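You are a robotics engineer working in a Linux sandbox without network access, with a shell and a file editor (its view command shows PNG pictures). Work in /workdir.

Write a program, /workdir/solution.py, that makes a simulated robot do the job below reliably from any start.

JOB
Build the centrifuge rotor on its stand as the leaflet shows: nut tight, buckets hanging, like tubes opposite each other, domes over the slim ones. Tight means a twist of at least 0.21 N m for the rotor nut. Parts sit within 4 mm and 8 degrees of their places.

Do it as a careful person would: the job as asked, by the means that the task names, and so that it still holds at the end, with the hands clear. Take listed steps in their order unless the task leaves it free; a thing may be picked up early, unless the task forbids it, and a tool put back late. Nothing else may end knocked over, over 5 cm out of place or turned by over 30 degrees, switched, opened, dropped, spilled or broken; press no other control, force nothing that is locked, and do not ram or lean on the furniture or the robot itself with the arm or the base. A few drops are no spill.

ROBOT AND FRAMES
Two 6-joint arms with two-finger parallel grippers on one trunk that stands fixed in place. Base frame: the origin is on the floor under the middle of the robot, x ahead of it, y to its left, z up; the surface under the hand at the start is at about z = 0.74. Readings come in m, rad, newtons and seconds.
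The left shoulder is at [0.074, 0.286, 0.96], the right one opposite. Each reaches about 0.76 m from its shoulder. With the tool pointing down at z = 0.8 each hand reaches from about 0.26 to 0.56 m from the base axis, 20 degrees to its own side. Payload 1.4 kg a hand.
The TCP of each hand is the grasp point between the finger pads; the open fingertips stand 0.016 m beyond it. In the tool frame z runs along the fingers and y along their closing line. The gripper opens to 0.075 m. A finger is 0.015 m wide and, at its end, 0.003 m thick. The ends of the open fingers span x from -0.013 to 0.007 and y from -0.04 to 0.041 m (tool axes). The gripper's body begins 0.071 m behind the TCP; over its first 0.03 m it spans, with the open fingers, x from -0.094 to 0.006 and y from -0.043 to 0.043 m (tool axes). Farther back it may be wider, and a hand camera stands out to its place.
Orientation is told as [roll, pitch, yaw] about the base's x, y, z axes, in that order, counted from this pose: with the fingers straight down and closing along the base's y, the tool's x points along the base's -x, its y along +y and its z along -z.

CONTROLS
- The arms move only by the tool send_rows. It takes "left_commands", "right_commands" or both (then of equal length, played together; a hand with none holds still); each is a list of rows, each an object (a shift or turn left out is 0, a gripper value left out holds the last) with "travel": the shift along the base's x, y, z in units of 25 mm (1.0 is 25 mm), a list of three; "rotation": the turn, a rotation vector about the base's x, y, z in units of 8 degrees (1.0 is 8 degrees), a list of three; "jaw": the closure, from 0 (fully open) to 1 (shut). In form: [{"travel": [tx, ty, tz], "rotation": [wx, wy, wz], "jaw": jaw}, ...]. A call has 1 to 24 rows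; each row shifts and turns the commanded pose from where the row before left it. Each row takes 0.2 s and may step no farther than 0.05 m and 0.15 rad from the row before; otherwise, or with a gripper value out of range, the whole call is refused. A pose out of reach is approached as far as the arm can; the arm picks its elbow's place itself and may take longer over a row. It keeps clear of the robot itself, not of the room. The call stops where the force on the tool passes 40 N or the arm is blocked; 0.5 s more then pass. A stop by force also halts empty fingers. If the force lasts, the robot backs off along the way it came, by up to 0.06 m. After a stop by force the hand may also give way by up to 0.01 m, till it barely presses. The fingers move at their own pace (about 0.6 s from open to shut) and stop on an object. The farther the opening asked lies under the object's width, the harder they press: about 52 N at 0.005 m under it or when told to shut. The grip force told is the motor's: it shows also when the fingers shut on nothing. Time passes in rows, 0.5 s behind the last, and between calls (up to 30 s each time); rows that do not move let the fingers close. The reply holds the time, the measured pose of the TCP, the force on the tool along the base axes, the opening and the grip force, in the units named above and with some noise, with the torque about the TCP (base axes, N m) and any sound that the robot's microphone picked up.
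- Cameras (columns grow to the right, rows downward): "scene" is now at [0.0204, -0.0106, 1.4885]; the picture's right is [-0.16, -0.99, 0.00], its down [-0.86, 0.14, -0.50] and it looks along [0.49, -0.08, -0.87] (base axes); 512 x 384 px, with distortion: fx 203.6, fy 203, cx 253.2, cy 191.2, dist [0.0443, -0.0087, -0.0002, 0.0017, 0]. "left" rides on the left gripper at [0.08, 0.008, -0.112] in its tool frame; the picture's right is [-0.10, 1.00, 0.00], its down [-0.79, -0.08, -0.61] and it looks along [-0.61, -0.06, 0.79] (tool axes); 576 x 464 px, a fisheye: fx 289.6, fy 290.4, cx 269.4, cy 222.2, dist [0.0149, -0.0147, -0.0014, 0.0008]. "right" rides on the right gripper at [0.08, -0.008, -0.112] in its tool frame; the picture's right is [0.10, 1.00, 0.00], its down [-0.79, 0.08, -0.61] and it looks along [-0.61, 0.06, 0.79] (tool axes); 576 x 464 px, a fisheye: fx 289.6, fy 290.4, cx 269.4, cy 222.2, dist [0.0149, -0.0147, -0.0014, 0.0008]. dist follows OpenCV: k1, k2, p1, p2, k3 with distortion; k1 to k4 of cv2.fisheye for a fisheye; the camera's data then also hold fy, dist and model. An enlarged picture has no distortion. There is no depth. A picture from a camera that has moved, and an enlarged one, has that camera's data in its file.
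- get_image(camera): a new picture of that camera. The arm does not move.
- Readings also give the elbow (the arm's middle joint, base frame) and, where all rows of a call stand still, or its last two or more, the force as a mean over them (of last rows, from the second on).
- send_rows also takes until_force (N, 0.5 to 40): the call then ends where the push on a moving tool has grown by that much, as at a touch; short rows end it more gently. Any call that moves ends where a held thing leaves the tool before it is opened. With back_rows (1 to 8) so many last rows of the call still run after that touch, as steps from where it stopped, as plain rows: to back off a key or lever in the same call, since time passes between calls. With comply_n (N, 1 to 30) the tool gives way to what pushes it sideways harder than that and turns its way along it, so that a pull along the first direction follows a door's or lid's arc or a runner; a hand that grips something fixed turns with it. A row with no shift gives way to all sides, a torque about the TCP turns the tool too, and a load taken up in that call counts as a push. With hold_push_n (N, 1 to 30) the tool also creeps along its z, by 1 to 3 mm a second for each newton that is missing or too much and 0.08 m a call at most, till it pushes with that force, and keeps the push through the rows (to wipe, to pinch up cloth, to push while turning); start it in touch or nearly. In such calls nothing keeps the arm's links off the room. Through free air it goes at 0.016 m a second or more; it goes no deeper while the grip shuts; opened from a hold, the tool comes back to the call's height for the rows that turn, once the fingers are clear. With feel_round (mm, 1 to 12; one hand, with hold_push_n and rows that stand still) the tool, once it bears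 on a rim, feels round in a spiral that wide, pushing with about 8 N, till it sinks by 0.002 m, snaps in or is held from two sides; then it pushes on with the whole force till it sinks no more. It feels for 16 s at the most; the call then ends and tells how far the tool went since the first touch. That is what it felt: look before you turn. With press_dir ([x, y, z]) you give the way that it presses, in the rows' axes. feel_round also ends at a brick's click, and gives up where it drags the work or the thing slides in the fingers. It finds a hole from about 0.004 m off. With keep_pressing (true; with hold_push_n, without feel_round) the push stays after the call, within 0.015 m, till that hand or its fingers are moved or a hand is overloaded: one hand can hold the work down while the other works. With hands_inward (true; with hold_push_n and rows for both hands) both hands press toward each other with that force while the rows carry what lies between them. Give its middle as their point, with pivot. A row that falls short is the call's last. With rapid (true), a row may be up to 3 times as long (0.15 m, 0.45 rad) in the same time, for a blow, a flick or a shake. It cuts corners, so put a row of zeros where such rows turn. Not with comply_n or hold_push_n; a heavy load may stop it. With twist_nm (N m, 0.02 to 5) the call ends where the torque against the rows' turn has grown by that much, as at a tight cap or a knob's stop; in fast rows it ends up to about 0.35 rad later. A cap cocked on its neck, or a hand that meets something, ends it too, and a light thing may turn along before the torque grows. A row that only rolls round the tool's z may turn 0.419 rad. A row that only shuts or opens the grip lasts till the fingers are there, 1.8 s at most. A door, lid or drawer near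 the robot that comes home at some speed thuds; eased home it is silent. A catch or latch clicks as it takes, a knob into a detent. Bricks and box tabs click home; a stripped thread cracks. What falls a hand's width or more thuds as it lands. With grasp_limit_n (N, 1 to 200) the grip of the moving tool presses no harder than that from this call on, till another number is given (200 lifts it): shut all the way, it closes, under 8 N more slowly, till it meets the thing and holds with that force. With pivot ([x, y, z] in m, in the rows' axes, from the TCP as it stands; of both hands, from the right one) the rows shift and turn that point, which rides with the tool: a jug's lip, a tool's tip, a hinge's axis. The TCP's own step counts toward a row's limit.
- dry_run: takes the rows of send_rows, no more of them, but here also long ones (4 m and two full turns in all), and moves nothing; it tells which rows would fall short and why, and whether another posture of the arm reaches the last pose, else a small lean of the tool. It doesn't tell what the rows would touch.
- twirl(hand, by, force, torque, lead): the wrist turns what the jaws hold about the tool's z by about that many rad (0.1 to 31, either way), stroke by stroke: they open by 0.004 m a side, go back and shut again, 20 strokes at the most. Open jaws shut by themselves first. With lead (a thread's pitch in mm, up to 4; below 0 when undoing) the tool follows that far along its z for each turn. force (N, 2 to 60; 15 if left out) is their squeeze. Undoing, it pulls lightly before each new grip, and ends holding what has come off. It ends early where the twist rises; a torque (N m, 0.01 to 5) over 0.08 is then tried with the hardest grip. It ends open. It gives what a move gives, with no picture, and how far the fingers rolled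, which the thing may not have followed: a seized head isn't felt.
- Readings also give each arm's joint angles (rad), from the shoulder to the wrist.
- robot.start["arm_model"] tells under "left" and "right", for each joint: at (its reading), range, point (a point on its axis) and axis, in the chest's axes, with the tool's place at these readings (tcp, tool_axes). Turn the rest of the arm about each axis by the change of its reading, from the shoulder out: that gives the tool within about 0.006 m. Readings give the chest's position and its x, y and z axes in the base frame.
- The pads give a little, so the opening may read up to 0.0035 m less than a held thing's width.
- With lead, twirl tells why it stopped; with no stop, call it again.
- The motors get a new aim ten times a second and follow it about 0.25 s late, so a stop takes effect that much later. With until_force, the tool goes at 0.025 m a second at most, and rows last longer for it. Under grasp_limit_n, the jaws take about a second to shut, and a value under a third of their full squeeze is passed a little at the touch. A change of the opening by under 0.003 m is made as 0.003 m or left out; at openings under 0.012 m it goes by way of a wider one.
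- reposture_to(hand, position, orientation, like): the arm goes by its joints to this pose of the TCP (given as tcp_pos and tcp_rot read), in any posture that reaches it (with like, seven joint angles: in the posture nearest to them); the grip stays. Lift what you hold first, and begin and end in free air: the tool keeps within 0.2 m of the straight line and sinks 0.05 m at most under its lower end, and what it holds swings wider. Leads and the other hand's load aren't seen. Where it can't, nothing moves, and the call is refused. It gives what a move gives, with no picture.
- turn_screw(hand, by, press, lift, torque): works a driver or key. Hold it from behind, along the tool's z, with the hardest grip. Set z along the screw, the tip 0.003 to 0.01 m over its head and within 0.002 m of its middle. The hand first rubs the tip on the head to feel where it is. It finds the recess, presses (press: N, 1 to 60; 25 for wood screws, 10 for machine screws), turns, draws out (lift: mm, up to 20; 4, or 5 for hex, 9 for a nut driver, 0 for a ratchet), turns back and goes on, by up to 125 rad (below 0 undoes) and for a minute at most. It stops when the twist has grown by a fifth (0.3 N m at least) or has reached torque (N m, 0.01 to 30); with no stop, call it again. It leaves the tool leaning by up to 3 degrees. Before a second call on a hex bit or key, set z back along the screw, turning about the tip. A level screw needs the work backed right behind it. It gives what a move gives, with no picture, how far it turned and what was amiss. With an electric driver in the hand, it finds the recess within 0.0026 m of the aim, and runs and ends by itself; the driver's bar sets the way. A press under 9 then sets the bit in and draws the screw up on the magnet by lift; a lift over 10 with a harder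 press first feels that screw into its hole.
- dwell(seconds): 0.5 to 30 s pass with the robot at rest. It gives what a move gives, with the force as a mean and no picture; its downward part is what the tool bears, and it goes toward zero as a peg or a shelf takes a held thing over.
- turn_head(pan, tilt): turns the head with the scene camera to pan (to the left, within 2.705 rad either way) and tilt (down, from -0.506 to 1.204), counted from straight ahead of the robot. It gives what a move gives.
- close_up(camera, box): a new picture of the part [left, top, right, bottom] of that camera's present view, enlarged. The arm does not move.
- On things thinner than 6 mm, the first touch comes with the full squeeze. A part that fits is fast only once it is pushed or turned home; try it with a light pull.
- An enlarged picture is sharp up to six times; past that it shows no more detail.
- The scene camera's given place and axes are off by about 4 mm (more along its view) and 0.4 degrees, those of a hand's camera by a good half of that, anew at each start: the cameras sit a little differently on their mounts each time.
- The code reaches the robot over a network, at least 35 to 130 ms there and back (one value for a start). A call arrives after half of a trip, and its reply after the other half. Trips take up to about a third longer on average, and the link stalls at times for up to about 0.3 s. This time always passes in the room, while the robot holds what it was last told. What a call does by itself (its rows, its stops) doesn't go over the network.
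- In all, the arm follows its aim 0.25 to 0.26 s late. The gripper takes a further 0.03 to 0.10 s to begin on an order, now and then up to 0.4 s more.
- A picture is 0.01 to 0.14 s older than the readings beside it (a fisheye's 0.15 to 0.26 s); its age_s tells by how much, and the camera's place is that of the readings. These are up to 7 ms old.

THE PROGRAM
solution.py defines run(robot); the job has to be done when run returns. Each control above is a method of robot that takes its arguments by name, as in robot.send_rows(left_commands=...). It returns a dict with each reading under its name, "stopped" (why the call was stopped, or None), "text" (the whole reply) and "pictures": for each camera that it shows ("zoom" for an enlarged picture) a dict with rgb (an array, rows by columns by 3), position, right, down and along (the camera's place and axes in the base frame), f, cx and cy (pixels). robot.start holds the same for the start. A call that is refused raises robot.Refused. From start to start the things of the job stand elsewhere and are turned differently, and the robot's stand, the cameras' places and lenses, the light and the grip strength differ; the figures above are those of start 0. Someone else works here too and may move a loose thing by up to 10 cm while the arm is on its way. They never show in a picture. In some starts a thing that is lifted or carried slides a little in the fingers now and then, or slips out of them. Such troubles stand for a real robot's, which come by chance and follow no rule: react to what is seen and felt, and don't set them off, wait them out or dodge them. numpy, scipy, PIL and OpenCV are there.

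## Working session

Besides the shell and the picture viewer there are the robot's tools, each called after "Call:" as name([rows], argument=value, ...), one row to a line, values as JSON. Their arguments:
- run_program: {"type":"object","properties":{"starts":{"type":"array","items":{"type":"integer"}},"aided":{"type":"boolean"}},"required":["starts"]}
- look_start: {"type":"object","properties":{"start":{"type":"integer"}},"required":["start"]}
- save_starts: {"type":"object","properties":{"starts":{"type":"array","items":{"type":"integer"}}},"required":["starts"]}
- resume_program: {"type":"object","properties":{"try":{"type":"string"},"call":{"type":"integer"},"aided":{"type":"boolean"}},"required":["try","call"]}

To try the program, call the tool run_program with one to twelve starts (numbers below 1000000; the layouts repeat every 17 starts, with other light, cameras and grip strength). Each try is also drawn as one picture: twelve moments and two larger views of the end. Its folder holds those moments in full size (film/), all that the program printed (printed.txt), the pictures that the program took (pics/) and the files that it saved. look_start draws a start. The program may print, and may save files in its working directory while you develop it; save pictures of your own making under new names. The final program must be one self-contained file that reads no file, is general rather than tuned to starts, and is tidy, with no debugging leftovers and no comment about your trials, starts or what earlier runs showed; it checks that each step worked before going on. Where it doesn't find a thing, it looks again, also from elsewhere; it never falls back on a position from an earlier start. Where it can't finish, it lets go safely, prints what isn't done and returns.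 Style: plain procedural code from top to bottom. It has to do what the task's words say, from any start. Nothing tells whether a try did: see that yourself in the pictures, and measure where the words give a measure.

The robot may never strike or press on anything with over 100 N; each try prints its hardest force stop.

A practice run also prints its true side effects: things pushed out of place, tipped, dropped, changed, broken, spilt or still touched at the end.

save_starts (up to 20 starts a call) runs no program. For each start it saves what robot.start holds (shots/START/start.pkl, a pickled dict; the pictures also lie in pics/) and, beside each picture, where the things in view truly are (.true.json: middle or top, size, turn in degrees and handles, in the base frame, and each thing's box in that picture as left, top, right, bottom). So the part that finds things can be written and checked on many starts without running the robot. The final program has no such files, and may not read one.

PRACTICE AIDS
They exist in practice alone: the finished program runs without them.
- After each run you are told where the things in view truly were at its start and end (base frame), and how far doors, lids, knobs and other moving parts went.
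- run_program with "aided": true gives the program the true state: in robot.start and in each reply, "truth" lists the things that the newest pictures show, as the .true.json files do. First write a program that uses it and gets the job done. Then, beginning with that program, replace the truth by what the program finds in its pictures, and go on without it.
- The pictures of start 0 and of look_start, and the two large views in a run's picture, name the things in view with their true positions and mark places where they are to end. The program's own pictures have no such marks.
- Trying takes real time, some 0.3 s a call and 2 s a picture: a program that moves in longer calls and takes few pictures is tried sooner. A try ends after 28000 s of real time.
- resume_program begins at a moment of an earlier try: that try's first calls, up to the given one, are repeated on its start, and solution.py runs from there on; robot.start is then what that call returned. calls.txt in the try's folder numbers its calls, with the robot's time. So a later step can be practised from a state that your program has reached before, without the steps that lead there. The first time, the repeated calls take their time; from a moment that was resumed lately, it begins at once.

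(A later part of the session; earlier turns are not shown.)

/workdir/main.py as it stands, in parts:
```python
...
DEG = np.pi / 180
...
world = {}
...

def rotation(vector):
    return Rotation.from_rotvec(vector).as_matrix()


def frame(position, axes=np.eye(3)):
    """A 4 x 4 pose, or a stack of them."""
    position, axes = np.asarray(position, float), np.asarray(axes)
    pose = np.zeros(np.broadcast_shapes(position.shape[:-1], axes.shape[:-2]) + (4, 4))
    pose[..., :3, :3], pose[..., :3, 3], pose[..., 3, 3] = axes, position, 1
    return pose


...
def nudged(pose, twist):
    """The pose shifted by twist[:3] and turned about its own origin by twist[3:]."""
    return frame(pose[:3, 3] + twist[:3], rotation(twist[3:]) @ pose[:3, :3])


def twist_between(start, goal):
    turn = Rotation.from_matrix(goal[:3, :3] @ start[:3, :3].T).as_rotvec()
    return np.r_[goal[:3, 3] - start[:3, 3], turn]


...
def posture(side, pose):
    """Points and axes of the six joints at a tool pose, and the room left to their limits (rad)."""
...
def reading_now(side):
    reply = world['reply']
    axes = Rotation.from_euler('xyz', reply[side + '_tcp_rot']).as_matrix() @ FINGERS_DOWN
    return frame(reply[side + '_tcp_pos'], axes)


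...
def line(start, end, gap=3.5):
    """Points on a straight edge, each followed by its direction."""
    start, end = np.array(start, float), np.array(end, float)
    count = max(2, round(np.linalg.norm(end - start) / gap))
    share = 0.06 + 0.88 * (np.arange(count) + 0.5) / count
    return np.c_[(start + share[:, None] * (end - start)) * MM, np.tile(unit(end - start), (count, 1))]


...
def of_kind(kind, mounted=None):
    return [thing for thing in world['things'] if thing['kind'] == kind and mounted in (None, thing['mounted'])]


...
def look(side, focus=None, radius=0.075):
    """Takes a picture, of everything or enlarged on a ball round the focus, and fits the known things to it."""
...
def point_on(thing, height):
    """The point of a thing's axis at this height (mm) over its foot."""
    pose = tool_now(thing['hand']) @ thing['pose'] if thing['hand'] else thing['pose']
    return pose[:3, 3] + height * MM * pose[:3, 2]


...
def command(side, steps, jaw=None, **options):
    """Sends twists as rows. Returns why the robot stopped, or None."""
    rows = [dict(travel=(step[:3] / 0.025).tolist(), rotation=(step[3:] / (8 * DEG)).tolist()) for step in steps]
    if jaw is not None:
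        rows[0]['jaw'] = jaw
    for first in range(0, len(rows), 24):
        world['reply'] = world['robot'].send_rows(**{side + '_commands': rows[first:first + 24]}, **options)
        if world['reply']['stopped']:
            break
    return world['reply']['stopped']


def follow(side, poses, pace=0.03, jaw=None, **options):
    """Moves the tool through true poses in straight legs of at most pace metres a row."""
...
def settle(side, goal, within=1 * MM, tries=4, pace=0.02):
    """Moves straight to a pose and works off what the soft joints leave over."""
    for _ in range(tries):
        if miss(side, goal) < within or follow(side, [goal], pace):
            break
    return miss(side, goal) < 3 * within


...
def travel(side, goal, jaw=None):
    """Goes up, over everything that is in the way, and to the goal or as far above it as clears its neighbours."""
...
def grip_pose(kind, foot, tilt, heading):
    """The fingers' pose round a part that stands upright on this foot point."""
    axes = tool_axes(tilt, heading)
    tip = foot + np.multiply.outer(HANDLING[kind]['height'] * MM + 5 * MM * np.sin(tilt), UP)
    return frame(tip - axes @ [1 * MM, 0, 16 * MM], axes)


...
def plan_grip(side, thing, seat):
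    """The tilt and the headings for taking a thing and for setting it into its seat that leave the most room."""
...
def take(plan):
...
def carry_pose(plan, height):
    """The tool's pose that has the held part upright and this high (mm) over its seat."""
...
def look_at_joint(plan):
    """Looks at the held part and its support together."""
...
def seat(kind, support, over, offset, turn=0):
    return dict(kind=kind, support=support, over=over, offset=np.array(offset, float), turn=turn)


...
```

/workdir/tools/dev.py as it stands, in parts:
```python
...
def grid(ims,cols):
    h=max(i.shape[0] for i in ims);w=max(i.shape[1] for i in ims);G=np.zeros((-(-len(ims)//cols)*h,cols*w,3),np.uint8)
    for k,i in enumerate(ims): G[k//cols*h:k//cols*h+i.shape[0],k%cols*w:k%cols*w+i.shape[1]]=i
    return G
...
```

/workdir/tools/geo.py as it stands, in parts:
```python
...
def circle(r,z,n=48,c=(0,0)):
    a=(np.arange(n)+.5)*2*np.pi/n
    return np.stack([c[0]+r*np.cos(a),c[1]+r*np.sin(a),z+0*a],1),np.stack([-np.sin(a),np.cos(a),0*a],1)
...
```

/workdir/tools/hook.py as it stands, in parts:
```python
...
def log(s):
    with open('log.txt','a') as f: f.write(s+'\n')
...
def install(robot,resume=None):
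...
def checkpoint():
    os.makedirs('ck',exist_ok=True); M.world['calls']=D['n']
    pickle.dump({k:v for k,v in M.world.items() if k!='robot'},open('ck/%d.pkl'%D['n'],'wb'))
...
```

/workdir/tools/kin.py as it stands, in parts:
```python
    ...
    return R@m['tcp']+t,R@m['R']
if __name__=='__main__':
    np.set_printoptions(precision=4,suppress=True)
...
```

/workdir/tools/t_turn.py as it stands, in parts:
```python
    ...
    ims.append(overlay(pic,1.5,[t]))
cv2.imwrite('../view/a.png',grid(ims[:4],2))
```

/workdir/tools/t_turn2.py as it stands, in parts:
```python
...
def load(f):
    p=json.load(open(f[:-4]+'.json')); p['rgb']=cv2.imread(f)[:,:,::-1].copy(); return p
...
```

Call:
run_program(starts=[0,3], aided=true)

```text
start 0: the program ran to its end; ended at 486 s after 474 calls; force stops 0; side effects: none; picture: runs/011_start0/film.png
truly, at the start (base frame, m): rotor stand middle [0.485, -0.025, 0.804], turned -75.0 degrees; rotor yoke middle [0.391, 0.235, 0.755], turned -115.0 degrees; rotor bucket middle [0.66, 0.364, 0.784], turned -120.0 degrees; blue tube adapter middle [0.452, -0.164, 0.787], turned -77.0 degrees; wide spin tube middle [0.57, -0.194, 0.803], turned -90.0 degrees; rotor bucket middle [0.628, 0.271, 0.784], turned -71.0 degrees; yellow tube adapter middle [0.457, -0.355, 0.787], turned -83.0 degrees; slim spin tube middle [0.57, -0.252, 0.803], turned -90.0 degrees; aerosol dome middle [0.344, -0.126, 0.77], turned -54.0 degrees; rotor bucket middle [0.575, 0.184, 0.784], turned -85.0 degrees; blue tube adapter middle [0.359, -0.448, 0.787], turned -124.0 degrees; wide spin tube middle [0.569, -0.31, 0.803], turned -90.0 degrees; rotor bucket middle [0.598, 0.105, 0.784], turned -92.0 degrees; yellow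 tube adapter middle [0.424, -0.282, 0.787], turned -92.0 degrees; slim spin tube middle [0.569, -0.368, 0.803], turned -90.0 degrees; aerosol dome middle [0.308, -0.282, 0.77], turned -98.0 degrees
truly, at the end (base frame, m): rotor stand middle [0.485, -0.025, 0.804], turned -75.0 degrees; rotor yoke middle [0.486, -0.026, 0.84], turned -165.0 degrees; rotor bucket middle [0.558, -0.005, 0.814], turned -164.0 degrees; blue tube adapter middle [0.558, -0.004, 0.822], turned -68.0 degrees; wide spin tube middle [0.558, -0.004, 0.84], turned -70.0 degrees; rotor bucket middle [0.413, -0.046, 0.814], turned -165.0 degrees; yellow tube adapter middle [0.466, 0.047, 0.822], turned -32.0 degrees; slim spin tube middle [0.507, -0.097, 0.84], turned -73.0 degrees; aerosol dome middle [0.467, 0.054, 0.885], turned -43.0 degrees; rotor bucket middle [0.466, 0.046, 0.814], turned -75.0 degrees; blue tube adapter middle [0.414, -0.046, 0.822], turned -63.0 degrees; wide spin tube middle [0.414, -0.045, 0.84], turned -55.0 degrees; rotor bucket middle [0.506, -0.098, 0.814], turned -75.0 degrees; yellow tube adapter middle [0.507, -0.097, 0.822], turned -66.0 degrees; slim spin tube middle [0.466, 0.047, 0.84], turned -40.0 degrees; aerosol dome middle [0.507, -0.098, 0.879], turned -75.0 degrees
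yoke off [0.3 1.4 0.4]
bucket off [0.7 0.5 0.1]
bucket off [0.7 0.6 0.3]
bucket off [1.4 0.7 0.1]
bucket off [1.1 0.5 0.2]
blue adapter off [0.5 1.7 0.1]
yellow adapter off [0.3 2.1 0.1]
yellow adapter off [0.9 1.1 0.1]
blue adapter off [0.4 2.  0.2]
wide tube off [1.  1.9 0.7]
slim tube off [0.7 1.2 0.6]
slim tube off [0.5 1.6 0.4]
wide tube off [1.2 1.2 0.6]
dome off [0.3 0.  0. ]
dome off [ 0.5 -8.3  0.7]

start 3: the program crashed; ended at 125 s after 121 calls; force stops 0; side effects: ro bucket0 is still touched; picture: runs/011_start3/film.png
truly, at the start (base frame, m): rotor stand middle [0.473, -0.048, 0.804], turned -122.0 degrees; rotor yoke middle [0.365, 0.222, 0.755], turned -85.0 degrees; rotor bucket middle [0.556, 0.343, 0.784], turned -94.0 degrees; blue tube adapter middle [0.429, -0.175, 0.787], turned -96.0 degrees; wide spin tube middle [0.539, -0.252, 0.803], turned -74.0 degrees; rotor bucket middle [0.658, 0.269, 0.784], turned -58.0 degrees; yellow tube adapter middle [0.447, -0.358, 0.787], turned -88.0 degrees; slim spin tube middle [0.555, -0.308, 0.803], turned -74.0 degrees; aerosol dome middle [0.346, -0.192, 0.77], turned -100.0 degrees; rotor bucket middle [0.539, 0.197, 0.784], turned -79.0 degrees; blue tube adapter middle [0.43, -0.44, 0.787], turned -67.0 degrees; wide spin tube middle [0.571, -0.364, 0.803], turned -74.0 degrees; rotor bucket middle [0.581, 0.1, 0.784], turned -111.0 degrees; yellow tube adapter middle [0.429, -0.267, 0.787], turned -89.0 degrees; slim spin tube middle [0.587, -0.419, 0.803], turned -74.0 degrees; aerosol dome middle [0.328, -0.31, 0.77], turned -91.0 degrees
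truly, at the end (base frame, m): rotor stand middle [0.473, -0.048, 0.804], turned -122.0 degrees; rotor yoke middle [0.473, -0.049, 0.84], turned -122.0 degrees; rotor bucket middle [0.535, -0.087, 0.888], turned 148.0 degrees; blue tube adapter middle [0.429, -0.175, 0.787], turned -96.0 degrees; wide spin tube middle [0.539, -0.252, 0.803], turned -74.0 degrees; rotor bucket middle [0.658, 0.269, 0.784], turned -58.0 degrees; yellow tube adapter middle [0.447, -0.358, 0.787], turned -88.0 degrees; slim spin tube middle [0.555, -0.308, 0.803], turned -74.0 degrees; aerosol dome middle [0.346, -0.192, 0.77], turned -100.0 degrees; rotor bucket middle [0.539, 0.197, 0.784], turned -79.0 degrees; blue tube adapter middle [0.43, -0.44, 0.787], turned -67.0 degrees; wide spin tube middle [0.571, -0.364, 0.803], turned -74.0 degrees; rotor bucket middle [0.581, 0.1, 0.784], turned -111.0 degrees; yellow tube adapter middle [0.429, -0.267, 0.787], turned -89.0 degrees; slim spin tube middle [0.587, -0.419, 0.803], turned -74.0 degrees; aerosol dome middle [0.328, -0.31, 0.77], turned -91.0 degrees
yoke off [0.3 1.5 0.2]
Traceback (most recent call last):
  File "solution.py", line 7, in run
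    M.hang_buckets(); checkpoint()
    ~~~~~~~~~~~~~~^^
  File "/workdir/main.py", line 1156, in hang_buckets
    fill([seat('bucket', yoke, 12, [75, 0, -68], k * np.pi / 2) for k in range(4)], ['left', 'right'])
    ~~~~^^^^^^^^^^^^^^^^^^^^^^^^^^^^^^^^^^^^^^^^^^^^^^^^^^^^^^^^^^^^^^^^^^^^^^^^^^^^^^^^^^^^^^^^^^^^^^
  File "/workdir/main.py", line 1127, in fill
    set_in(plan)
    ~~~~~~^^^^^^
  File "/workdir/tools/hook.py", line 53, in g
    M.world['plan']=plan; r=f(plan); log('== %s -> %s'%(name,r))
                            ~^^^^^^
  File "/workdir/main.py", line 1086, in set_in
    raise Unfinished('jam')
main.Unfinished: jam
```

```bash
cd /workdir; sed -n '/== set_in left bucket/,$p' runs/011_start3/log.txt | cut -c1-190 | head -40
```

```text
== set_in left bucket score1.03 tilt52 take60 put-60
  c83 t90 l n1 d[0.0 0.0 22.8] r[-0.0 -0.0 0.0] -> [545.1 338.3 842.8] F[-1.5 0.7 -2.8] T[0.03 -0.03 0.02] w48.1  
  c84 t91 l n1 d[6.8 0.7 13.1] r[-0.3 -2.1 0.0] -> [551.8 336.7 858.5] F[2.0 -0.4 -1.3] T[-0.07 0.02 -0.01] w48.1  
  c85 t97 l n24 d[-14.0 -375.4 111.3] r[-3.4 1.1 -109.1] -> [541.2 -37.1 969.5] F[-4.2 3.1 -2.6] T[-0.01 0.01 0.03] w48.1  
  c86 t98 l n3 d[-1.1 -35.4 0.9] r[-0.4 0.1 -10.2] -> [540.6 -73.4 970.3] F[-1.8 1.5 -1.9] T[0.01 0.00 -0.01] w48.1  
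  c87 t99 l n2 d[-4.5 -7.2 -18.6] r[0.6 -2.2 -0.9] -> [535.8 -81.9 950.2] F[4.6 -2.9 0.0] T[0.02 0.00 0.03] w48.1  
  c88 t100 l n1 d[0.2 1.3 1.5] r[-0.1 -0.6 0.2] -> [535.1 -81.8 948.4] F[-0.4 1.0 -0.8] T[0.02 0.00 -0.01] w48.1  
L89 l f405 corr[-0.6 -0.9 0.8 -0.0 -0.1 0.1] bl3:78 bl4:80 ye5:88 ye6:89 wi10:32 wi11:81 yo13:87 bu15:61
     held bucket at [537.4 -87.4 898.6] lean[0.7 -0.0] yaw-33.3 inhand[0.3 -0.2 8.2 51.8 0.5] ([0.533, -0.09, 0.899], 147.0, 1)
  c90 t101 l n1 d[1.9 0.3 -4.2] r[-0.1 -0.9 1.4] -> [537.1 -81.3 946.2] F[-1.9 2.2 -1.0] T[0.02 -0.02 0.03] w48.1  
  c91 t102 l n1 d[-0.2 -0.4 -2.2] r[0.2 0.3 0.3] -> [537.2 -81.1 945.4] F[0.0 -0.1 -1.0] T[0.02 0.06 -0.01] w48.1  
L92 l f408 corr[0.1 -0.5 1.2 -0.1 -0.1 0.2] bl3:82 bl4:87 ye5:88 ye6:88 wi10:27 wi11:78 yo13:86 bu15:59
     held bucket at [541.0 -86.6 896.8] lean[-0.4 0.1] yaw-31.9 inhand[0.4 -0.2 8.1 51.8 0.6] ([0.537, -0.088, 0.897], 148.0, 1)
  c93 t104 l n1 d[-0.7 -0.6 -5.1] r[0.1 0.3 0.1] -> [537.2 -81.3 944.0] F[-0.2 -1.0 -1.6] T[0.02 0.02 0.01] w48.1  
  c94 t104 l n1 d[-0.3 -0.6 -3.0] r[0.0 0.2 -0.5] -> [537.1 -82.2 943.2] F[0.2 -0.2 -1.0] T[0.01 0.06 0.00] w48.1  
L95 l f411 corr[-0.3 -0.1 0.9 -0.1 -0.1 0.1] bl3:81 bl4:87 ye5:87 ye6:87 wi10:28 wi11:76 yo13:85 bu15:58
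     held bucket at [540.4 -87.5 894.0] lean[-0.3 0.2] yaw-31.3 inhand[0.4 -0.2 8.1 51.8 0.6] ([0.536, -0.089, 0.894], 148.0, 1)
  c96 t106 l n1 d[-0.1 0.3 -2.3] r[0.0 0.2 -0.6] -> [535.8 -82.9 938.4] F[0.4 0.6 0.1] T[0.00 0.04 -0.01] w48.1  
  c97 t107 l n1 d[1.2 1.0 2.4] r[-0.1 -0.4 0.1] -> [536.7 -82.0 939.4] F[0.3 -0.7 -0.7] T[0.01 0.03 0.02] w48.1  
L98 l f420 corr[-0.7 -0.2 0.8 -0.1 -0.0 -0.1] bl3:78 bl4:78 ye5:89 ye6:87 wi10:50 wi11:81 yo13:45 bu15:61
     held bucket at [538.7 -87.5 890.6] lean[0.2 0.0] yaw-32.0 inhand[0.4 -0.1 8.1 51.8 0.7] ([0.534, -0.09, 0.89], 147.0, 0)
  c99 t108 l n1 d[1.4 0.5 12.0] r[-0.1 -0.3 0.2] -> [535.3 -81.5 945.5] F[0.6 0.9 -1.9] T[0.02 0.02 -0.05] w48.1  
  c100 t109 l n1 d[1.9 -0.3 6.4] r[-0.2 -0.5 0.1] -> [537.3 -81.9 950.2] F[-0.5 0.1 -2.1] T[0.00 -0.02 -0.01] w48.1  
L101 l f399 corr[-0.6 -0.9 0.3 0.0 -0.0 -0.0] bl3:80 bl4:86 ye5:89 ye6:87 wi10:66 wi11:80 yo13:81 bu15:61
     held bucket at [539.9 -87.7 900.4] lean[-0.1 -0.0] yaw-32.2 inhand[0.4 -0.2 8.1 51.8 0.5] ([0.536, -0.091, 0.9], 147.0, 0)
  c102 t110 l n1 d[0.7 1.1 -5.7] r[-0.0 0.1 0.3] -> [538.6 -82.8 950.6] F[2.0 -1.9 -0.1] T[0.01 0.06 0.03] w48.1  
  c103 t112 l n1 d[-1.1 1.5 -6.6] r[0.2 0.4 0.3] -> [535.8 -81.5 939.7] F[-3.7 3.1 -2.8] T[-0.02 -0.03 0.01] w48.1  
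L104 l f421 corr[0.8 0.9 1.2 -0.1 -0.1 0.2] bl3:80 bl4:85 ye5:89 ye6:88 wi10:53 wi11:83 yo13:83 bu15:59
     held bucket at [539.1 -86.5 890.2] lean[0.0 -0.2] yaw-31.9 inhand[0.4 -0.2 8.1 51.8 0.5] ([0.536, -0.088, 0.89], 148.0, 0)
  c105 t113 l n1 d[1.3 0.3 1.5] r[-0.3 -0.1 0.2] -> [537.9 -80.1 941.2] F[-6.0 2.7 -1.9] T[0.00 -0.01 0.01] w48.1  
  c106 t114 l n1 d[-0.5 -1.0 -0.1] r[-0.2 0.0 0.1] -> [537.8 -80.1 941.3] F[-3.4 0.8 -1.7] T[0.00 -0.06 -0.02] w48.1  
L107 l f417 corr[-0.6 -1.0 1.0 -0.2 -0.2 0.0] bl3:80 bl4:71 ye5:89 ye6:88 wi10:53 wi11:84 yo13:78 bu15:57
     held bucket at [540.3 -84.7 890.9] lean[-0.2 -0.0] yaw-31.8 inhand[0.4 -0.3 8.1 51.8 0.4] ([0.537, -0.089, 0.893], 148.0, 0)
  c108 t115 l n1 d[0.3 -1.5 0.8] r[-0.3 -0.1 0.0] -> [537.2 -81.3 941.6] F[-0.8 0.1 -0.3] T[0.02 -0.03 0.01] w48.1  
L109 l f416 corr[0.7 -0.4 1.6 -0.2 -0.1 0.1] bl3:84 bl4:85 ye5:85 ye6:89 wi10:58 wi11:74 yo13:83 bu15:61
     held bucket at [541.1 -86.7 893.2] lean[-0.1 0.2] yaw-31.1 inhand[0.5 -0.1 8.0 51.8 0.6] ([0.537, -0.089, 0.893], 148.0, 0)
  c110 t117 l n1 d[-0.6 0.2 9.6] r[0.1 -0.0 -0.7] -> [539.2 -82.4 950.7] F[-1.8 0.4 -2.6] T[-0.06 0.01 0.00] w48.1  
  c111 t118 l n1 d[-1.8 1.1 1.4] r[0.3 0.2 -0.4] -> [536.8 -82.4 952.3] F[1.9 0.2 -1.7] T[0.01 0.02 0.01] w48.1  
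L112 l f394 corr[0.4 0.5 0.8 -0.1 -0.1 0.2] bl3:83 bl4:89 ye5:91 ye6:91 wi10:61 wi11:81 yo13:85 bu15:60
     held bucket at [539.5 -88.3 903.4] lean[-0.0 0.3] yaw-31.8 inhand[0.4 -0.1 8.1 51.8 0.6] ([0.536, -0.09, 0.903], 148.0, 0)
```

View /workdir/runs/011_start0/film.png

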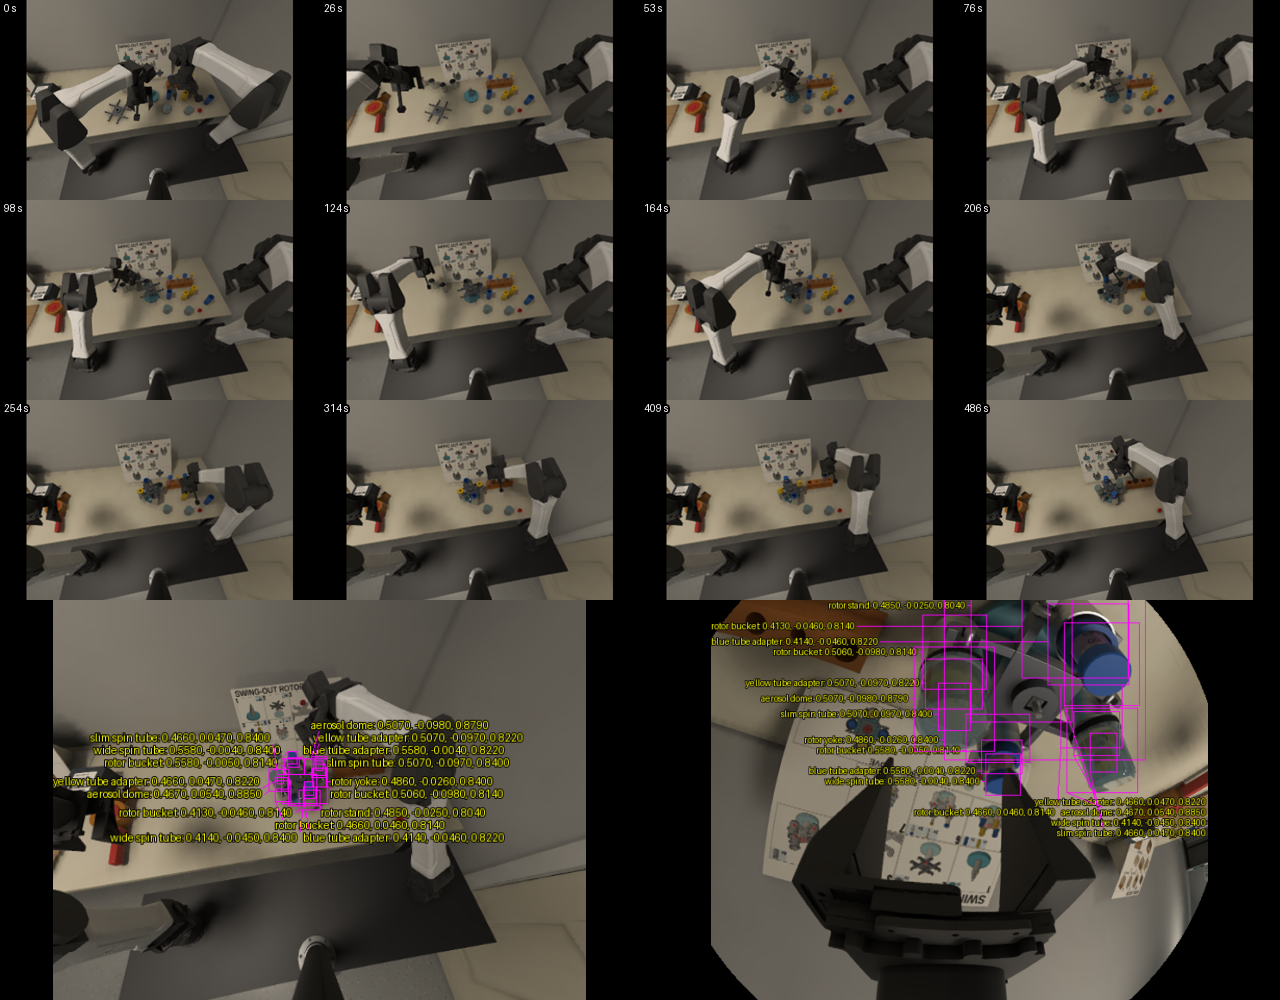

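```bash
cd /workdir && grep -n "^==" runs/011_start0/log.txt | grep -v -- "->" | awk -F: '{print $1": "$2}' | grep take; ls runs/011_start0/ck | sort -n | tr '\n' ' '; n=$(grep -n "== set_in right dome" runs/011_start0/log.txt | head -1 | cut -d: -f1); tail -n +$n runs/011_start0/log.txt | grep -v "^L" | cut -c1-175 | awk '/== set_in right/{p=1} /== take right/{p=0} p' | head -70
```

```text
35: == take left yoke score1.36 tilt28 take0 put-50
48: == set_in left yoke score1.36 tilt28 take0 put-50
76: == take left bucket score1.25 tilt48 take10 put-35
89: == set_in left bucket score1.25 tilt48 take10 put-35
121: == take left bucket score1.24 tilt44 take-50 put-35
134: == set_in left bucket score1.24 tilt44 take-50 put-35
163: == take left bucket score1.26 tilt40 take15 put-80
173: == set_in left bucket score1.26 tilt40 take15 put-80
199: == take left bucket score1.36 tilt28 take-25 put-15
210: == set_in left bucket score1.36 tilt28 take-25 put-15
236: == take right blue adapter score0.88 tilt40 take20 put30
250: == set_in right blue adapter score0.88 tilt40 take20 put30
277: == take right yellow adapter score0.94 tilt32 take-10 put40
287: == set_in right yellow adapter score0.94 tilt32 take-10 put40
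322: == take right yellow adapter score0.99 tilt24 take0 put25
335: == set_in right yellow adapter score0.99 tilt24 take0 put25
361: == take right blue adapter score0.99 tilt24 take-25 put35
374: == set_in right blue adapter score0.99 tilt24 take-25 put35
403: == take right wide tube score1.25 tilt48 take10 put30
416: == set_in right wide tube score1.25 tilt48 take10 put30
443: == take right slim tube score1.32 tilt36 take-10 put40
456: == set_in right slim tube score1.32 tilt36 take-10 put40
484: == take right slim tube score1.34 tilt32 take5 put25
494: == set_in right slim tube score1.34 tilt32 take5 put25
520: == take right wide tube score1.39 tilt24 take0 put35
534: == set_in right wide tube score1.39 tilt24 take0 put35
562: == take right dome score1.34 tilt32 take30 put40
572: == set_in right dome score1.34 tilt32 take30 put40
595: == take right dome score1.39 tilt24 take5 put25
606: == set_in right dome score1.39 tilt24 take5 put25
17.pkl 28.pkl 48.pkl 59.pkl 82.pkl 93.pkl 114.pkl 122.pkl 141.pkl 150.pkl 169.pkl 181.pkl 201.pkl 209.pkl 235.pkl 246.pkl 265.pkl 276.pkl 297.pkl 308.pkl 328.pkl 339.pkl 360.pkl 368.pkl 387.pkl 399.pkl 419.pkl 427.pkl 443.pkl 452.pkl 474.pkl == set_in right dome score1.34 tilt32 take30 put40
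  c428 t442 r n5 d[0.3 -0.6 122.5] r[-0.0 0.0 -0.0] -> [335.9 -134.2 912.4] F[-0.7 -0.4 -1.4] T[0.05 -0.06 0.01] w51.3  
  c429 t444 r n9 d[125.2 176.6 62.6] r[0.6 -1.0 10.2] -> [472.6 38.2 974.5] F[-3.2 -3.5 -2.5] T[0.01 0.01 0.00] w51.3  
  c430 t445 r n1 d[-5.4 1.0 -12.1] r[-0.2 0.3 0.3] -> [466.5 38.1 957.0] F[-1.9 -0.8 -0.8] T[-0.01 -0.03 -0.05] w51.3  
  c431 t446 r n1 d[0.7 1.0 5.5] r[0.6 -0.5 -0.1] -> [466.3 39.0 961.6] F[3.0 1.3 0.4] T[-0.02 0.02 -0.01] w51.3  
     held dome at [469.1 46.5 938.1] lean[0.4 0.4] yaw10.2 inhand[-8.8 3.9 -2.5 32.5 -0.4] ([0.466, 0.049, 0.938], -44.0, 0)
  c433 t447 r n1 d[-0.8 -1.6 -6.3] r[0.3 -0.3 -0.1] -> [467.5 38.2 957.2] F[4.2 3.4 1.4] T[-0.02 0.03 -0.02] w51.3  
  c434 t448 r n1 d[-1.1 -0.1 -2.2] r[-0.1 -0.1 0.1] -> [465.7 39.0 955.0] F[0.5 0.3 -0.1] T[-0.05 0.00 -0.01] w51.3  
     held dome at [467.8 45.9 932.0] lean[0.0 0.1] yaw10.1 inhand[-8.8 3.9 -2.5 32.5 -0.3] ([0.465, 0.048, 0.932], -44.0, 0)
  c436 t450 r n1 d[0.6 -1.0 -6.1] r[0.1 -0.0 0.1] -> [466.2 37.6 949.6] F[4.5 3.3 1.6] T[-0.06 0.05 -0.03] w51.3  
  c437 t450 r n2 d[0.1 0.5 -9.6] r[-0.2 0.1 -0.1] -> [466.0 40.0 942.4] F[2.5 1.4 0.8] T[-0.01 0.03 0.02] w51.3  
  c438 t452 r n4 d[0.4 -1.6 -31.4] r[-0.4 0.4 -0.3] -> [466.1 39.8 915.1] F[2.1 1.0 0.2] T[0.00 0.03 0.01] w51.3  
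  c439 t453 r n1 d[0.3 -1.6 -4.1] r[-0.4 0.4 -0.2] -> [467.6 37.7 912.7] F[-3.3 -2.6 -0.7] T[0.01 -0.06 -0.03] w51.3  
     held dome at [469.1 45.3 889.8] lean[-0.3 0.2] yaw10.0 inhand[-8.8 4.0 -2.6 32.6 -0.3] ([0.466, 0.048, 0.891], -44.0, 0)
  c441 t454 r n1 d[0.0 0.0 0.0] r[0.0 0.0 0.0] -> [466.3 39.3 912.5] F[-0.9 -0.3 -0.2] T[0.01 -0.05 -0.03] w66.3  
  c442 t455 r n2 d[0.0 -0.3 40.0] r[-0.0 0.0 -0.0] -> [466.3 37.6 944.9] F[-2.8 -1.8 -1.4] T[0.04 -0.05 0.00] w66.3  
== set_in -> None
   dome           est [468.4 45.0 888.0] lean[0.0 0.0] yaw 10.0 | ([0.467, 0.054, 0.884], -43.0, 15, [0.845, 0.924])
   bucket         est [468.4 44.7 814.0] lean[0.1 0.0] yaw 105.1 | ([0.466, 0.046, 0.814], -75.0, 0, [0.77, 0.858])
== set_in right dome score1.39 tilt24 take5 put25
  c453 t467 r n1 d[0.0 -0.1 21.2] r[-0.0 0.0 -0.0] -> [293.6 -285.5 811.3] F[0.3 0.0 -1.3] T[0.00 -0.04 0.01] w50.4  
  c454 t470 r n12 d[202.7 186.9 162.6] r[0.4 -0.9 19.9] -> [507.5 -110.2 975.0] F[-3.8 -2.4 -3.3] T[0.02 -0.04 -0.03] w50.4  
  c455 t471 r n1 d[-4.5 5.0 -12.9] r[-0.0 0.4 0.6] -> [503.1 -105.2 961.4] F[2.6 0.5 1.7] T[-0.04 0.02 0.01] w50.4  
  c456 t472 r n1 d[0.1 -0.0 0.8] r[0.2 -0.5 -0.1] -> [504.4 -103.1 960.6] F[2.3 0.5 0.6] T[-0.01 0.07 0.02] w50.4  
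     held dome at [508.9 -97.1 937.7] lean[0.2 0.2] yaw19.9 inhand[-7.8 3.9 -4.5 24.0 -0.1] ([0.509, -0.094, 0.938], -77.0, 0)
  c458 t473 r n1 d[-2.9 -3.1 -5.9] r[0.1 -0.0 -0.1] -> [501.8 -105.6 953.9] F[3.3 1.0 0.7] T[-0.05 0.08 0.01] w50.4  
  c459 t474 r n1 d[0.9 -0.4 0.7] r[0.2 -0.3 0.0] -> [502.4 -106.4 954.4] F[3.5 2.0 2.2] T[-0.03 -0.02 -0.05] w50.4  
     held dome at [505.3 -99.8 931.7] lean[-0.1 -0.2] yaw20.1 inhand[-7.9 4.0 -4.5 24.0 -0.2] ([0.505, -0.095, 0.932], -77.0, 0)
  c461 t475 r n1 d[0.8 -0.2 -2.8] r[-0.2 0.2 -0.3] -> [502.9 -106.2 953.9] F[-4.1 -1.3 -1.8] T[0.00 0.00 0.00] w50.4  
  c462 t476 r n1 d[-0.1 0.2 -2.3] r[-0.1 0.1 -0.2] -> [502.5 -104.9 952.4] F[-2.1 -0.1 -0.9] T[0.00 0.05 0.00] w50.4  
     held dome at [505.4 -98.5 930.0] lean[0.2 -0.0] yaw19.8 inhand[-7.9 3.9 -4.4 24.2 -0.1] ([0.506, -0.095, 0.931], -77.0, 0)
  c464 t478 r n1 d[0.6 -2.0 -1.2] r[-0.1 -0.2 0.1] -> [502.8 -104.9 951.3] F[0.8 0.7 -0.1] T[0.02 0.01 -0.01] w50.4  
  c465 t478 r n1 d[0.0 -1.5 0.2] r[-0.1 -0.1 -0.0] -> [503.5 -106.1 951.3] F[1.3 0.2 0.0] T[-0.01 0.00 -0.04] w50.4  
     held dome at [506.5 -99.5 928.6] lean[0.2 -0.0] yaw19.9 inhand[-8.0 4.0 -4.3 24.2 -0.2] ([0.507, -0.096, 0.929], -77.0, 0)
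  c467 t480 r n1 d[-0.5 -1.1 -2.7] r[-0.0 -0.1 -0.0] -> [503.6 -105.9 948.5] F[1.4 0.3 0.6] T[-0.02 0.00 -0.02] w50.4  
  c468 t481 r n2 d[-0.9 -0.7 -8.8] r[-0.0 -0.2 0.1] -> [501.2 -107.7 936.1] F[1.1 0.4 -0.7] T[0.02 0.06 -0.01] w50.4  
  c469 t482 r n4 d[1.4 1.2 -25.3] r[0.2 -0.2 0.1] -> [503.4 -107.4 916.0] F[2.0 0.7 0.5] T[-0.03 0.01 -0.03] w50.4  
  c470 t483 r n1 d[-0.7 0.8 -5.3] r[-0.2 0.4 0.0] -> [501.7 -106.6 911.6] F[2.7 0.6 0.8] T[-0.01 0.03 0.04] w50.4  
     held dome at [505.2 -101.6 888.8] lean[-0.1 0.3] yaw19.9 inhand[-8.1 3.9 -4.4 24.3 -0.0] ([0.506, -0.098, 0.889], -77.0, 1)
  c472 t485 r n1 d[0.0 0.0 0.0] r[0.0 0.0 0.0] -> [501.9 -108.0 910.1] F[-0.4 0.2 0.0] T[-0.01 0.03 0.00] w66.3  
  c473 t486 r n3 d[-0.0 -0.2 40.0] r[-0.0 0.0 -0.0] -> [504.5 -106.3 950.5] F[-0.7 0.2 -1.0] T[0.04 -0.02 -0.01] w66.3  
== set_in -> None
   dome           est [505.6 -100.9 879.7] lean[-0.5 0.5] yaw 19.9 | ([0.507, -0.098, 0.879], -75.0, 0, [0.849, 0.909])
   bucket         est [505.9 -100.8 813.9] lean[0.1 0.1] yaw 103.9 | ([0.506, -0.098, 0.814], -75.0, 0, [0.77, 0.858])
```

```bash
cd /workdir && cat > tools/t_fric.py <<'E'
from dev import *
import sys
from scipy.spatial.transform import Rotation as R
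def moves(run):
    out=[]
    with open('/workdir/runs/%s/moves.pkl'%run,'rb') as f:
        while True:
            try: out.append(pickle.load(f))
            except EOFError: return out
def reading(r,h): return M.frame(r[h+'_tcp_pos'],R.from_euler('xyz',r[h+'_tcp_rot']).as_matrix()@M.FINGERS_DOWN)
def J(h,T):
    p,a,_=M.posture(h,T); return np.array([np.r_[np.cross(x,T[:3,3]-q),x] for q,x in zip(p,a)]).T
if __name__=='__main__':
  import matplotlib; matplotlib.use('Agg'); import matplotlib.pyplot as plt
  fig,ax=plt.subplots(6,2,figsize=(16,12))
  for c,h in enumerate(('left','right')):
    aim=None; D=[]
    for n,s,k,r,held in moves(sys.argv[1]):
        if s!=h: continue
        T=reading(r,h)
        if aim is None: aim=T; last=T; continue
        prev=aim
        for row in k[h+'_commands']:
            prev=aim; aim=M.nudged(aim,np.r_[np.array(row['travel'])*.025,np.radians(row['rotation'])*8])
        Ji=np.linalg.inv(J(h,T))
        D.append(np.r_[n,np.degrees(Ji@M.twist_between(T,aim)),np.degrees(Ji@M.twist_between(last,T)),np.degrees(Ji@M.twist_between(prev,aim)),held is not None]); last=T
    D=np.array(D)
    for j in range(6):
        dq=D[:,7+j]; col=np.where(abs(dq)<0.25,'gray',np.where(D[:,13+j]>0,'r','b'))
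        ax[j,c].plot(D[:,0],D[:,1+j],'-',lw=.3); ax[j,c].scatter(D[:,0],D[:,1+j],c=col,s=10); ax[j,c].grid(); ax[j,c].plot(D[:,0],np.where(D[:,-1]>0,D[:,1+j].min(),np.nan),'k')
  plt.tight_layout(); plt.savefig('../view/a.png',dpi=90)
E
cd tools && python t_fric.py 011_start0 2>&1 | tail -3
```

```text
    import matplotlib; matplotlib.use('Agg'); import matplotlib.pyplot as plt
    ^^^^^^^^^^^^^^^^^
ModuleNotFoundError: No module named 'matplotlib'
```

```bash
cd /workdir && cat >> tools/dev.py <<'E'
def plot(x,y,cols=None,w=800,h=170,title='',line=True):
    im=np.full((h,w,3),255,np.uint8); x=np.asarray(x,float); y=np.asarray(y,float); lo,hi=np.percentile(y,[0.5,99.5]); pad=(hi-lo)*.08+1e-9; lo-=pad; hi+=pad
    X=(40+(x-x.min())/(np.ptp(x)+1e-9)*(w-50)).astype(int); Y=((hi-y)/(hi-lo)*h).astype(int)
    st=10**np.floor(np.log10((hi-lo)/2.5)); st*=(1,2,5)[min(2,int((hi-lo)/st/9))]
    for v in np.arange(np.ceil(lo/st)*st,hi,st):
        yy=int((hi-v)/(hi-lo)*h); cv2.line(im,(38,yy),(w,yy),(225,225,225)); cv2.putText(im,'%.3g'%round(v,6),(0,yy+4),0,.35,(0,0,0))
    if line: cv2.polylines(im,[np.c_[X,Y].astype(np.int32)],False,(200,200,200))
    for k in range(len(X)): cv2.circle(im,(int(X[k]),int(Y[k])),2,(0,0,0) if cols is None else tuple(map(int,cols[k])),-1)
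    cv2.putText(im,'%s x:%.3g..%.3g'%(title,x.min(),x.max()),(45,11),0,.4,(0,100,0)); im[-1]=0; return im
E
python - <<'E'
p='tools/t_fric.py'; s=open(p).read()
s=s.replace("  import matplotlib; matplotlib.use('Agg'); import matplotlib.pyplot as plt\n  fig,ax=plt.subplots(6,2,figsize=(16,12))\n","  ims={}\n")
s=s[:s.index("        dq=D[:,7+j]")]+"""        dq=D[:,7+j]; col=np.where(abs(dq[:,None])<0.25,[150,150,150],np.where(D[:,13+j,None]>0,[0,0,255],[255,0,0]))
        ims[j,c]=plot(D[:,0],D[:,1+j],col,title='%s j%d aim-q deg'%(h,j+1))
  cv2.imwrite('../view/a.png',grid([ims[k] for k in sorted(ims)],2))
"""
open(p,'w').write(s)
E
cd tools && python t_fric.py 011_start0 2>&1 | tail -3
```

```text
(no output)
```

View /workdir/view/a.png

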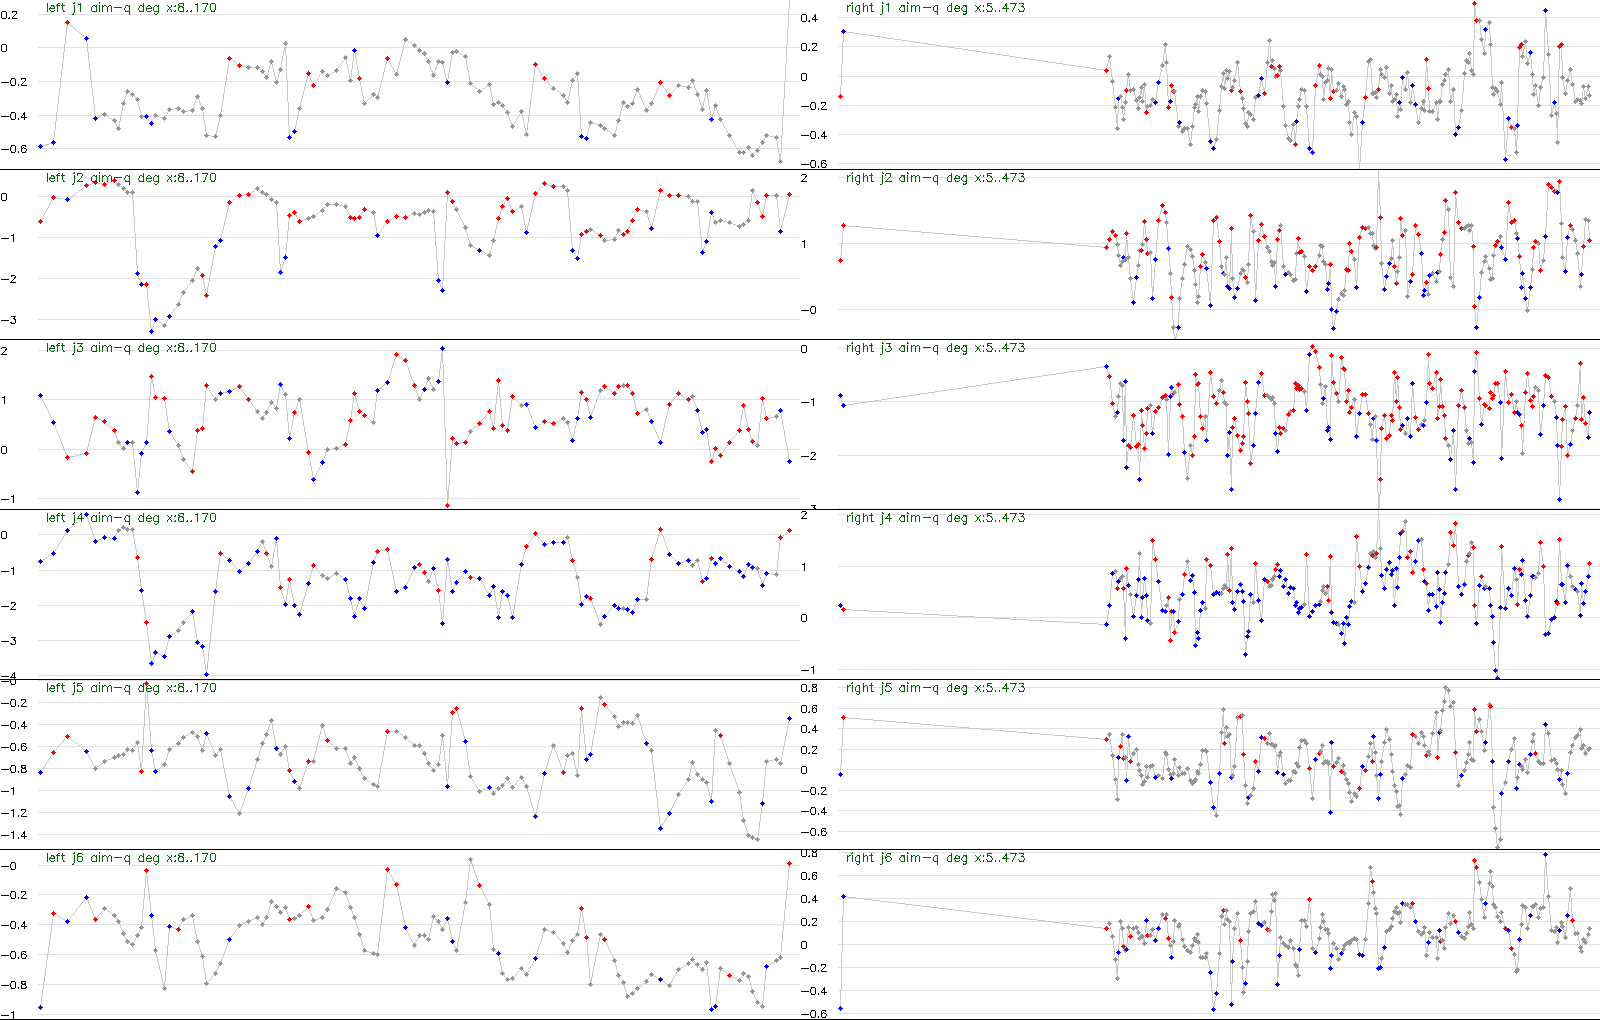

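```bash
cd /workdir && cat > /tmp/r.py <<'E'
import sys; sys.path.insert(0,'/workdir/tools')
from dev import *
M.world.update(pickle.load(open('/workdir/runs/011_start0/ck/48.pkl','rb')))
st,=M.of_kind('stand'); nut,=M.of_kind('nut')
for xy in ([.47,-.09],[.51,-.02],[.485,-.025]):
  foot=np.r_[xy,.86]; print(xy)
  for side in ('right','left'):
    for tilt in (12,16,20,24,28,32,36):
        H=np.arange(-150,151,5); P=M.grip_pose('nut',foot,np.radians(tilt)+0*H,np.radians(H))
        room=M.posture(side,P)[2]; ok=H[room>.12]
        print(side,tilt,(ok.min(),ok.max(),len(ok)*5) if len(ok) else None,end='; ')
    print()
E
python /tmp/r.py | sed 's/np.int64//g'
cat > solution.py <<'E'
import sys; sys.path.insert(0,'/workdir/tools')
from hook import *
from main import *
def tn():
    q=[t for t in D['truth'] if t['name'] in('rotor nut','rotor stand')]
    log('   TRUTH '+' '.join(str((t['centre'],t['yaw'],t['tilt'],t['foot_top_z'])) for t in q))
def run(robot):
    install(robot,'/workdir/runs/011_start0/ck/48.pkl')
    stand,=of_kind('stand'); nut,=of_kind('nut'); side='right'
    plan=plan_grip(side,nut,seat('nut',stand,115,[0,0,0]))
    plan.update(tilt=24*DEG,put=80*DEG)
    print(M.take(plan)); world['plan']=plan
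    travel(side,carry_pose(plan,40))
    for h in (30,24,20,18):
        settle(side,carry_pose(plan,h),tries=2); look_at_joint(plan); tn()
    checkpoint()
    for h in (15,12,9):
        follow(side,[carry_pose(plan,h)],0.004); M.look(side,point_on(nut,5),0.04); tn()
    checkpoint()
E
```

```text
[0.47, -0.09]
right 12 ((-80), (135), 220); right 16 ((-80), (135), 220); right 20 ((-75), (130), 210); right 24 ((-70), (125), 200); right 28 ((-65), (120), 190); right 32 ((-65), (120), 190); right 36 ((-60), (115), 180); 
left 12 None; left 16 None; left 20 None; left 24 None; left 28 ((-60), (-25), 40); left 32 ((-80), (-5), 80); left 36 ((-90), (0), 95); 
[0.51, -0.02]
right 12 None; right 16 None; right 20 ((15), (50), 40); right 24 ((-15), (75), 95); right 28 ((-25), (85), 115); right 32 ((-30), (90), 125); right 36 ((-30), (95), 130); 
left 12 None; left 16 None; left 20 None; left 24 None; left 28 ((-70), (0), 75); left 32 ((-80), (10), 95); left 36 ((-90), (15), 110); 
[0.485, -0.025]
right 12 None; right 16 ((-10), (75), 90); right 20 ((-30), (95), 130); right 24 ((-35), (100), 140); right 28 ((-40), (105), 150); right 32 ((-40), (105), 150); right 36 ((-40), (105), 150); 
left 12 None; left 16 None; left 20 None; left 24 ((-75), (0), 80); left 28 ((-90), (15), 110); left 32 ((-95), (20), 120); left 36 ((-100), (25), 130); 
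```

Call:
resume_program(try="runs/011_start0", call=48, aided=true)

```text
start 0: the program ran to its end; ended at 108 s after 61 calls; force stops 0; side effects: none; picture: runs/012_start0/film.png
truly, at the start (base frame, m): rotor stand middle [0.485, -0.025, 0.804], turned -75.0 degrees; rotor yoke middle [0.391, 0.235, 0.755], turned -115.0 degrees; rotor bucket middle [0.66, 0.364, 0.784], turned -120.0 degrees; blue tube adapter middle [0.452, -0.164, 0.787], turned -77.0 degrees; wide spin tube middle [0.57, -0.194, 0.803], turned -90.0 degrees; rotor bucket middle [0.628, 0.271, 0.784], turned -71.0 degrees; yellow tube adapter middle [0.457, -0.355, 0.787], turned -83.0 degrees; slim spin tube middle [0.57, -0.252, 0.803], turned -90.0 degrees; aerosol dome middle [0.344, -0.126, 0.77], turned -54.0 degrees; rotor bucket middle [0.575, 0.184, 0.784], turned -85.0 degrees; blue tube adapter middle [0.359, -0.448, 0.787], turned -124.0 degrees; wide spin tube middle [0.569, -0.31, 0.803], turned -90.0 degrees; rotor bucket middle [0.598, 0.105, 0.784], turned -92.0 degrees; yellow tube adapter middle [0.424, -0.282, 0.787], turned -92.0 degrees; slim spin tube middle [0.569, -0.368, 0.803], turned -90.0 degrees; aerosol dome middle [0.308, -0.282, 0.77], turned -98.0 degrees
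truly, at the end (base frame, m): rotor stand middle [0.485, -0.025, 0.804], turned -75.0 degrees; rotor yoke middle [0.486, -0.026, 0.84], turned -165.0 degrees; rotor bucket middle [0.66, 0.364, 0.784], turned -120.0 degrees; blue tube adapter middle [0.452, -0.164, 0.787], turned -77.0 degrees; wide spin tube middle [0.57, -0.194, 0.803], turned -90.0 degrees; rotor bucket middle [0.628, 0.271, 0.784], turned -71.0 degrees; yellow tube adapter middle [0.457, -0.355, 0.787], turned -83.0 degrees; slim spin tube middle [0.57, -0.252, 0.803], turned -90.0 degrees; aerosol dome middle [0.344, -0.126, 0.77], turned -54.0 degrees; rotor bucket middle [0.575, 0.184, 0.784], turned -85.0 degrees; blue tube adapter middle [0.359, -0.448, 0.787], turned -124.0 degrees; wide spin tube middle [0.569, -0.31, 0.803], turned -90.0 degrees; rotor bucket middle [0.598, 0.105, 0.784], turned -92.0 degrees; yellow tube adapter middle [0.424, -0.282, 0.787], turned -92.0 degrees; slim spin tube middle [0.569, -0.368, 0.803], turned -90.0 degrees; aerosol dome middle [0.308, -0.282, 0.77], turned -98.0 degrees
False
```

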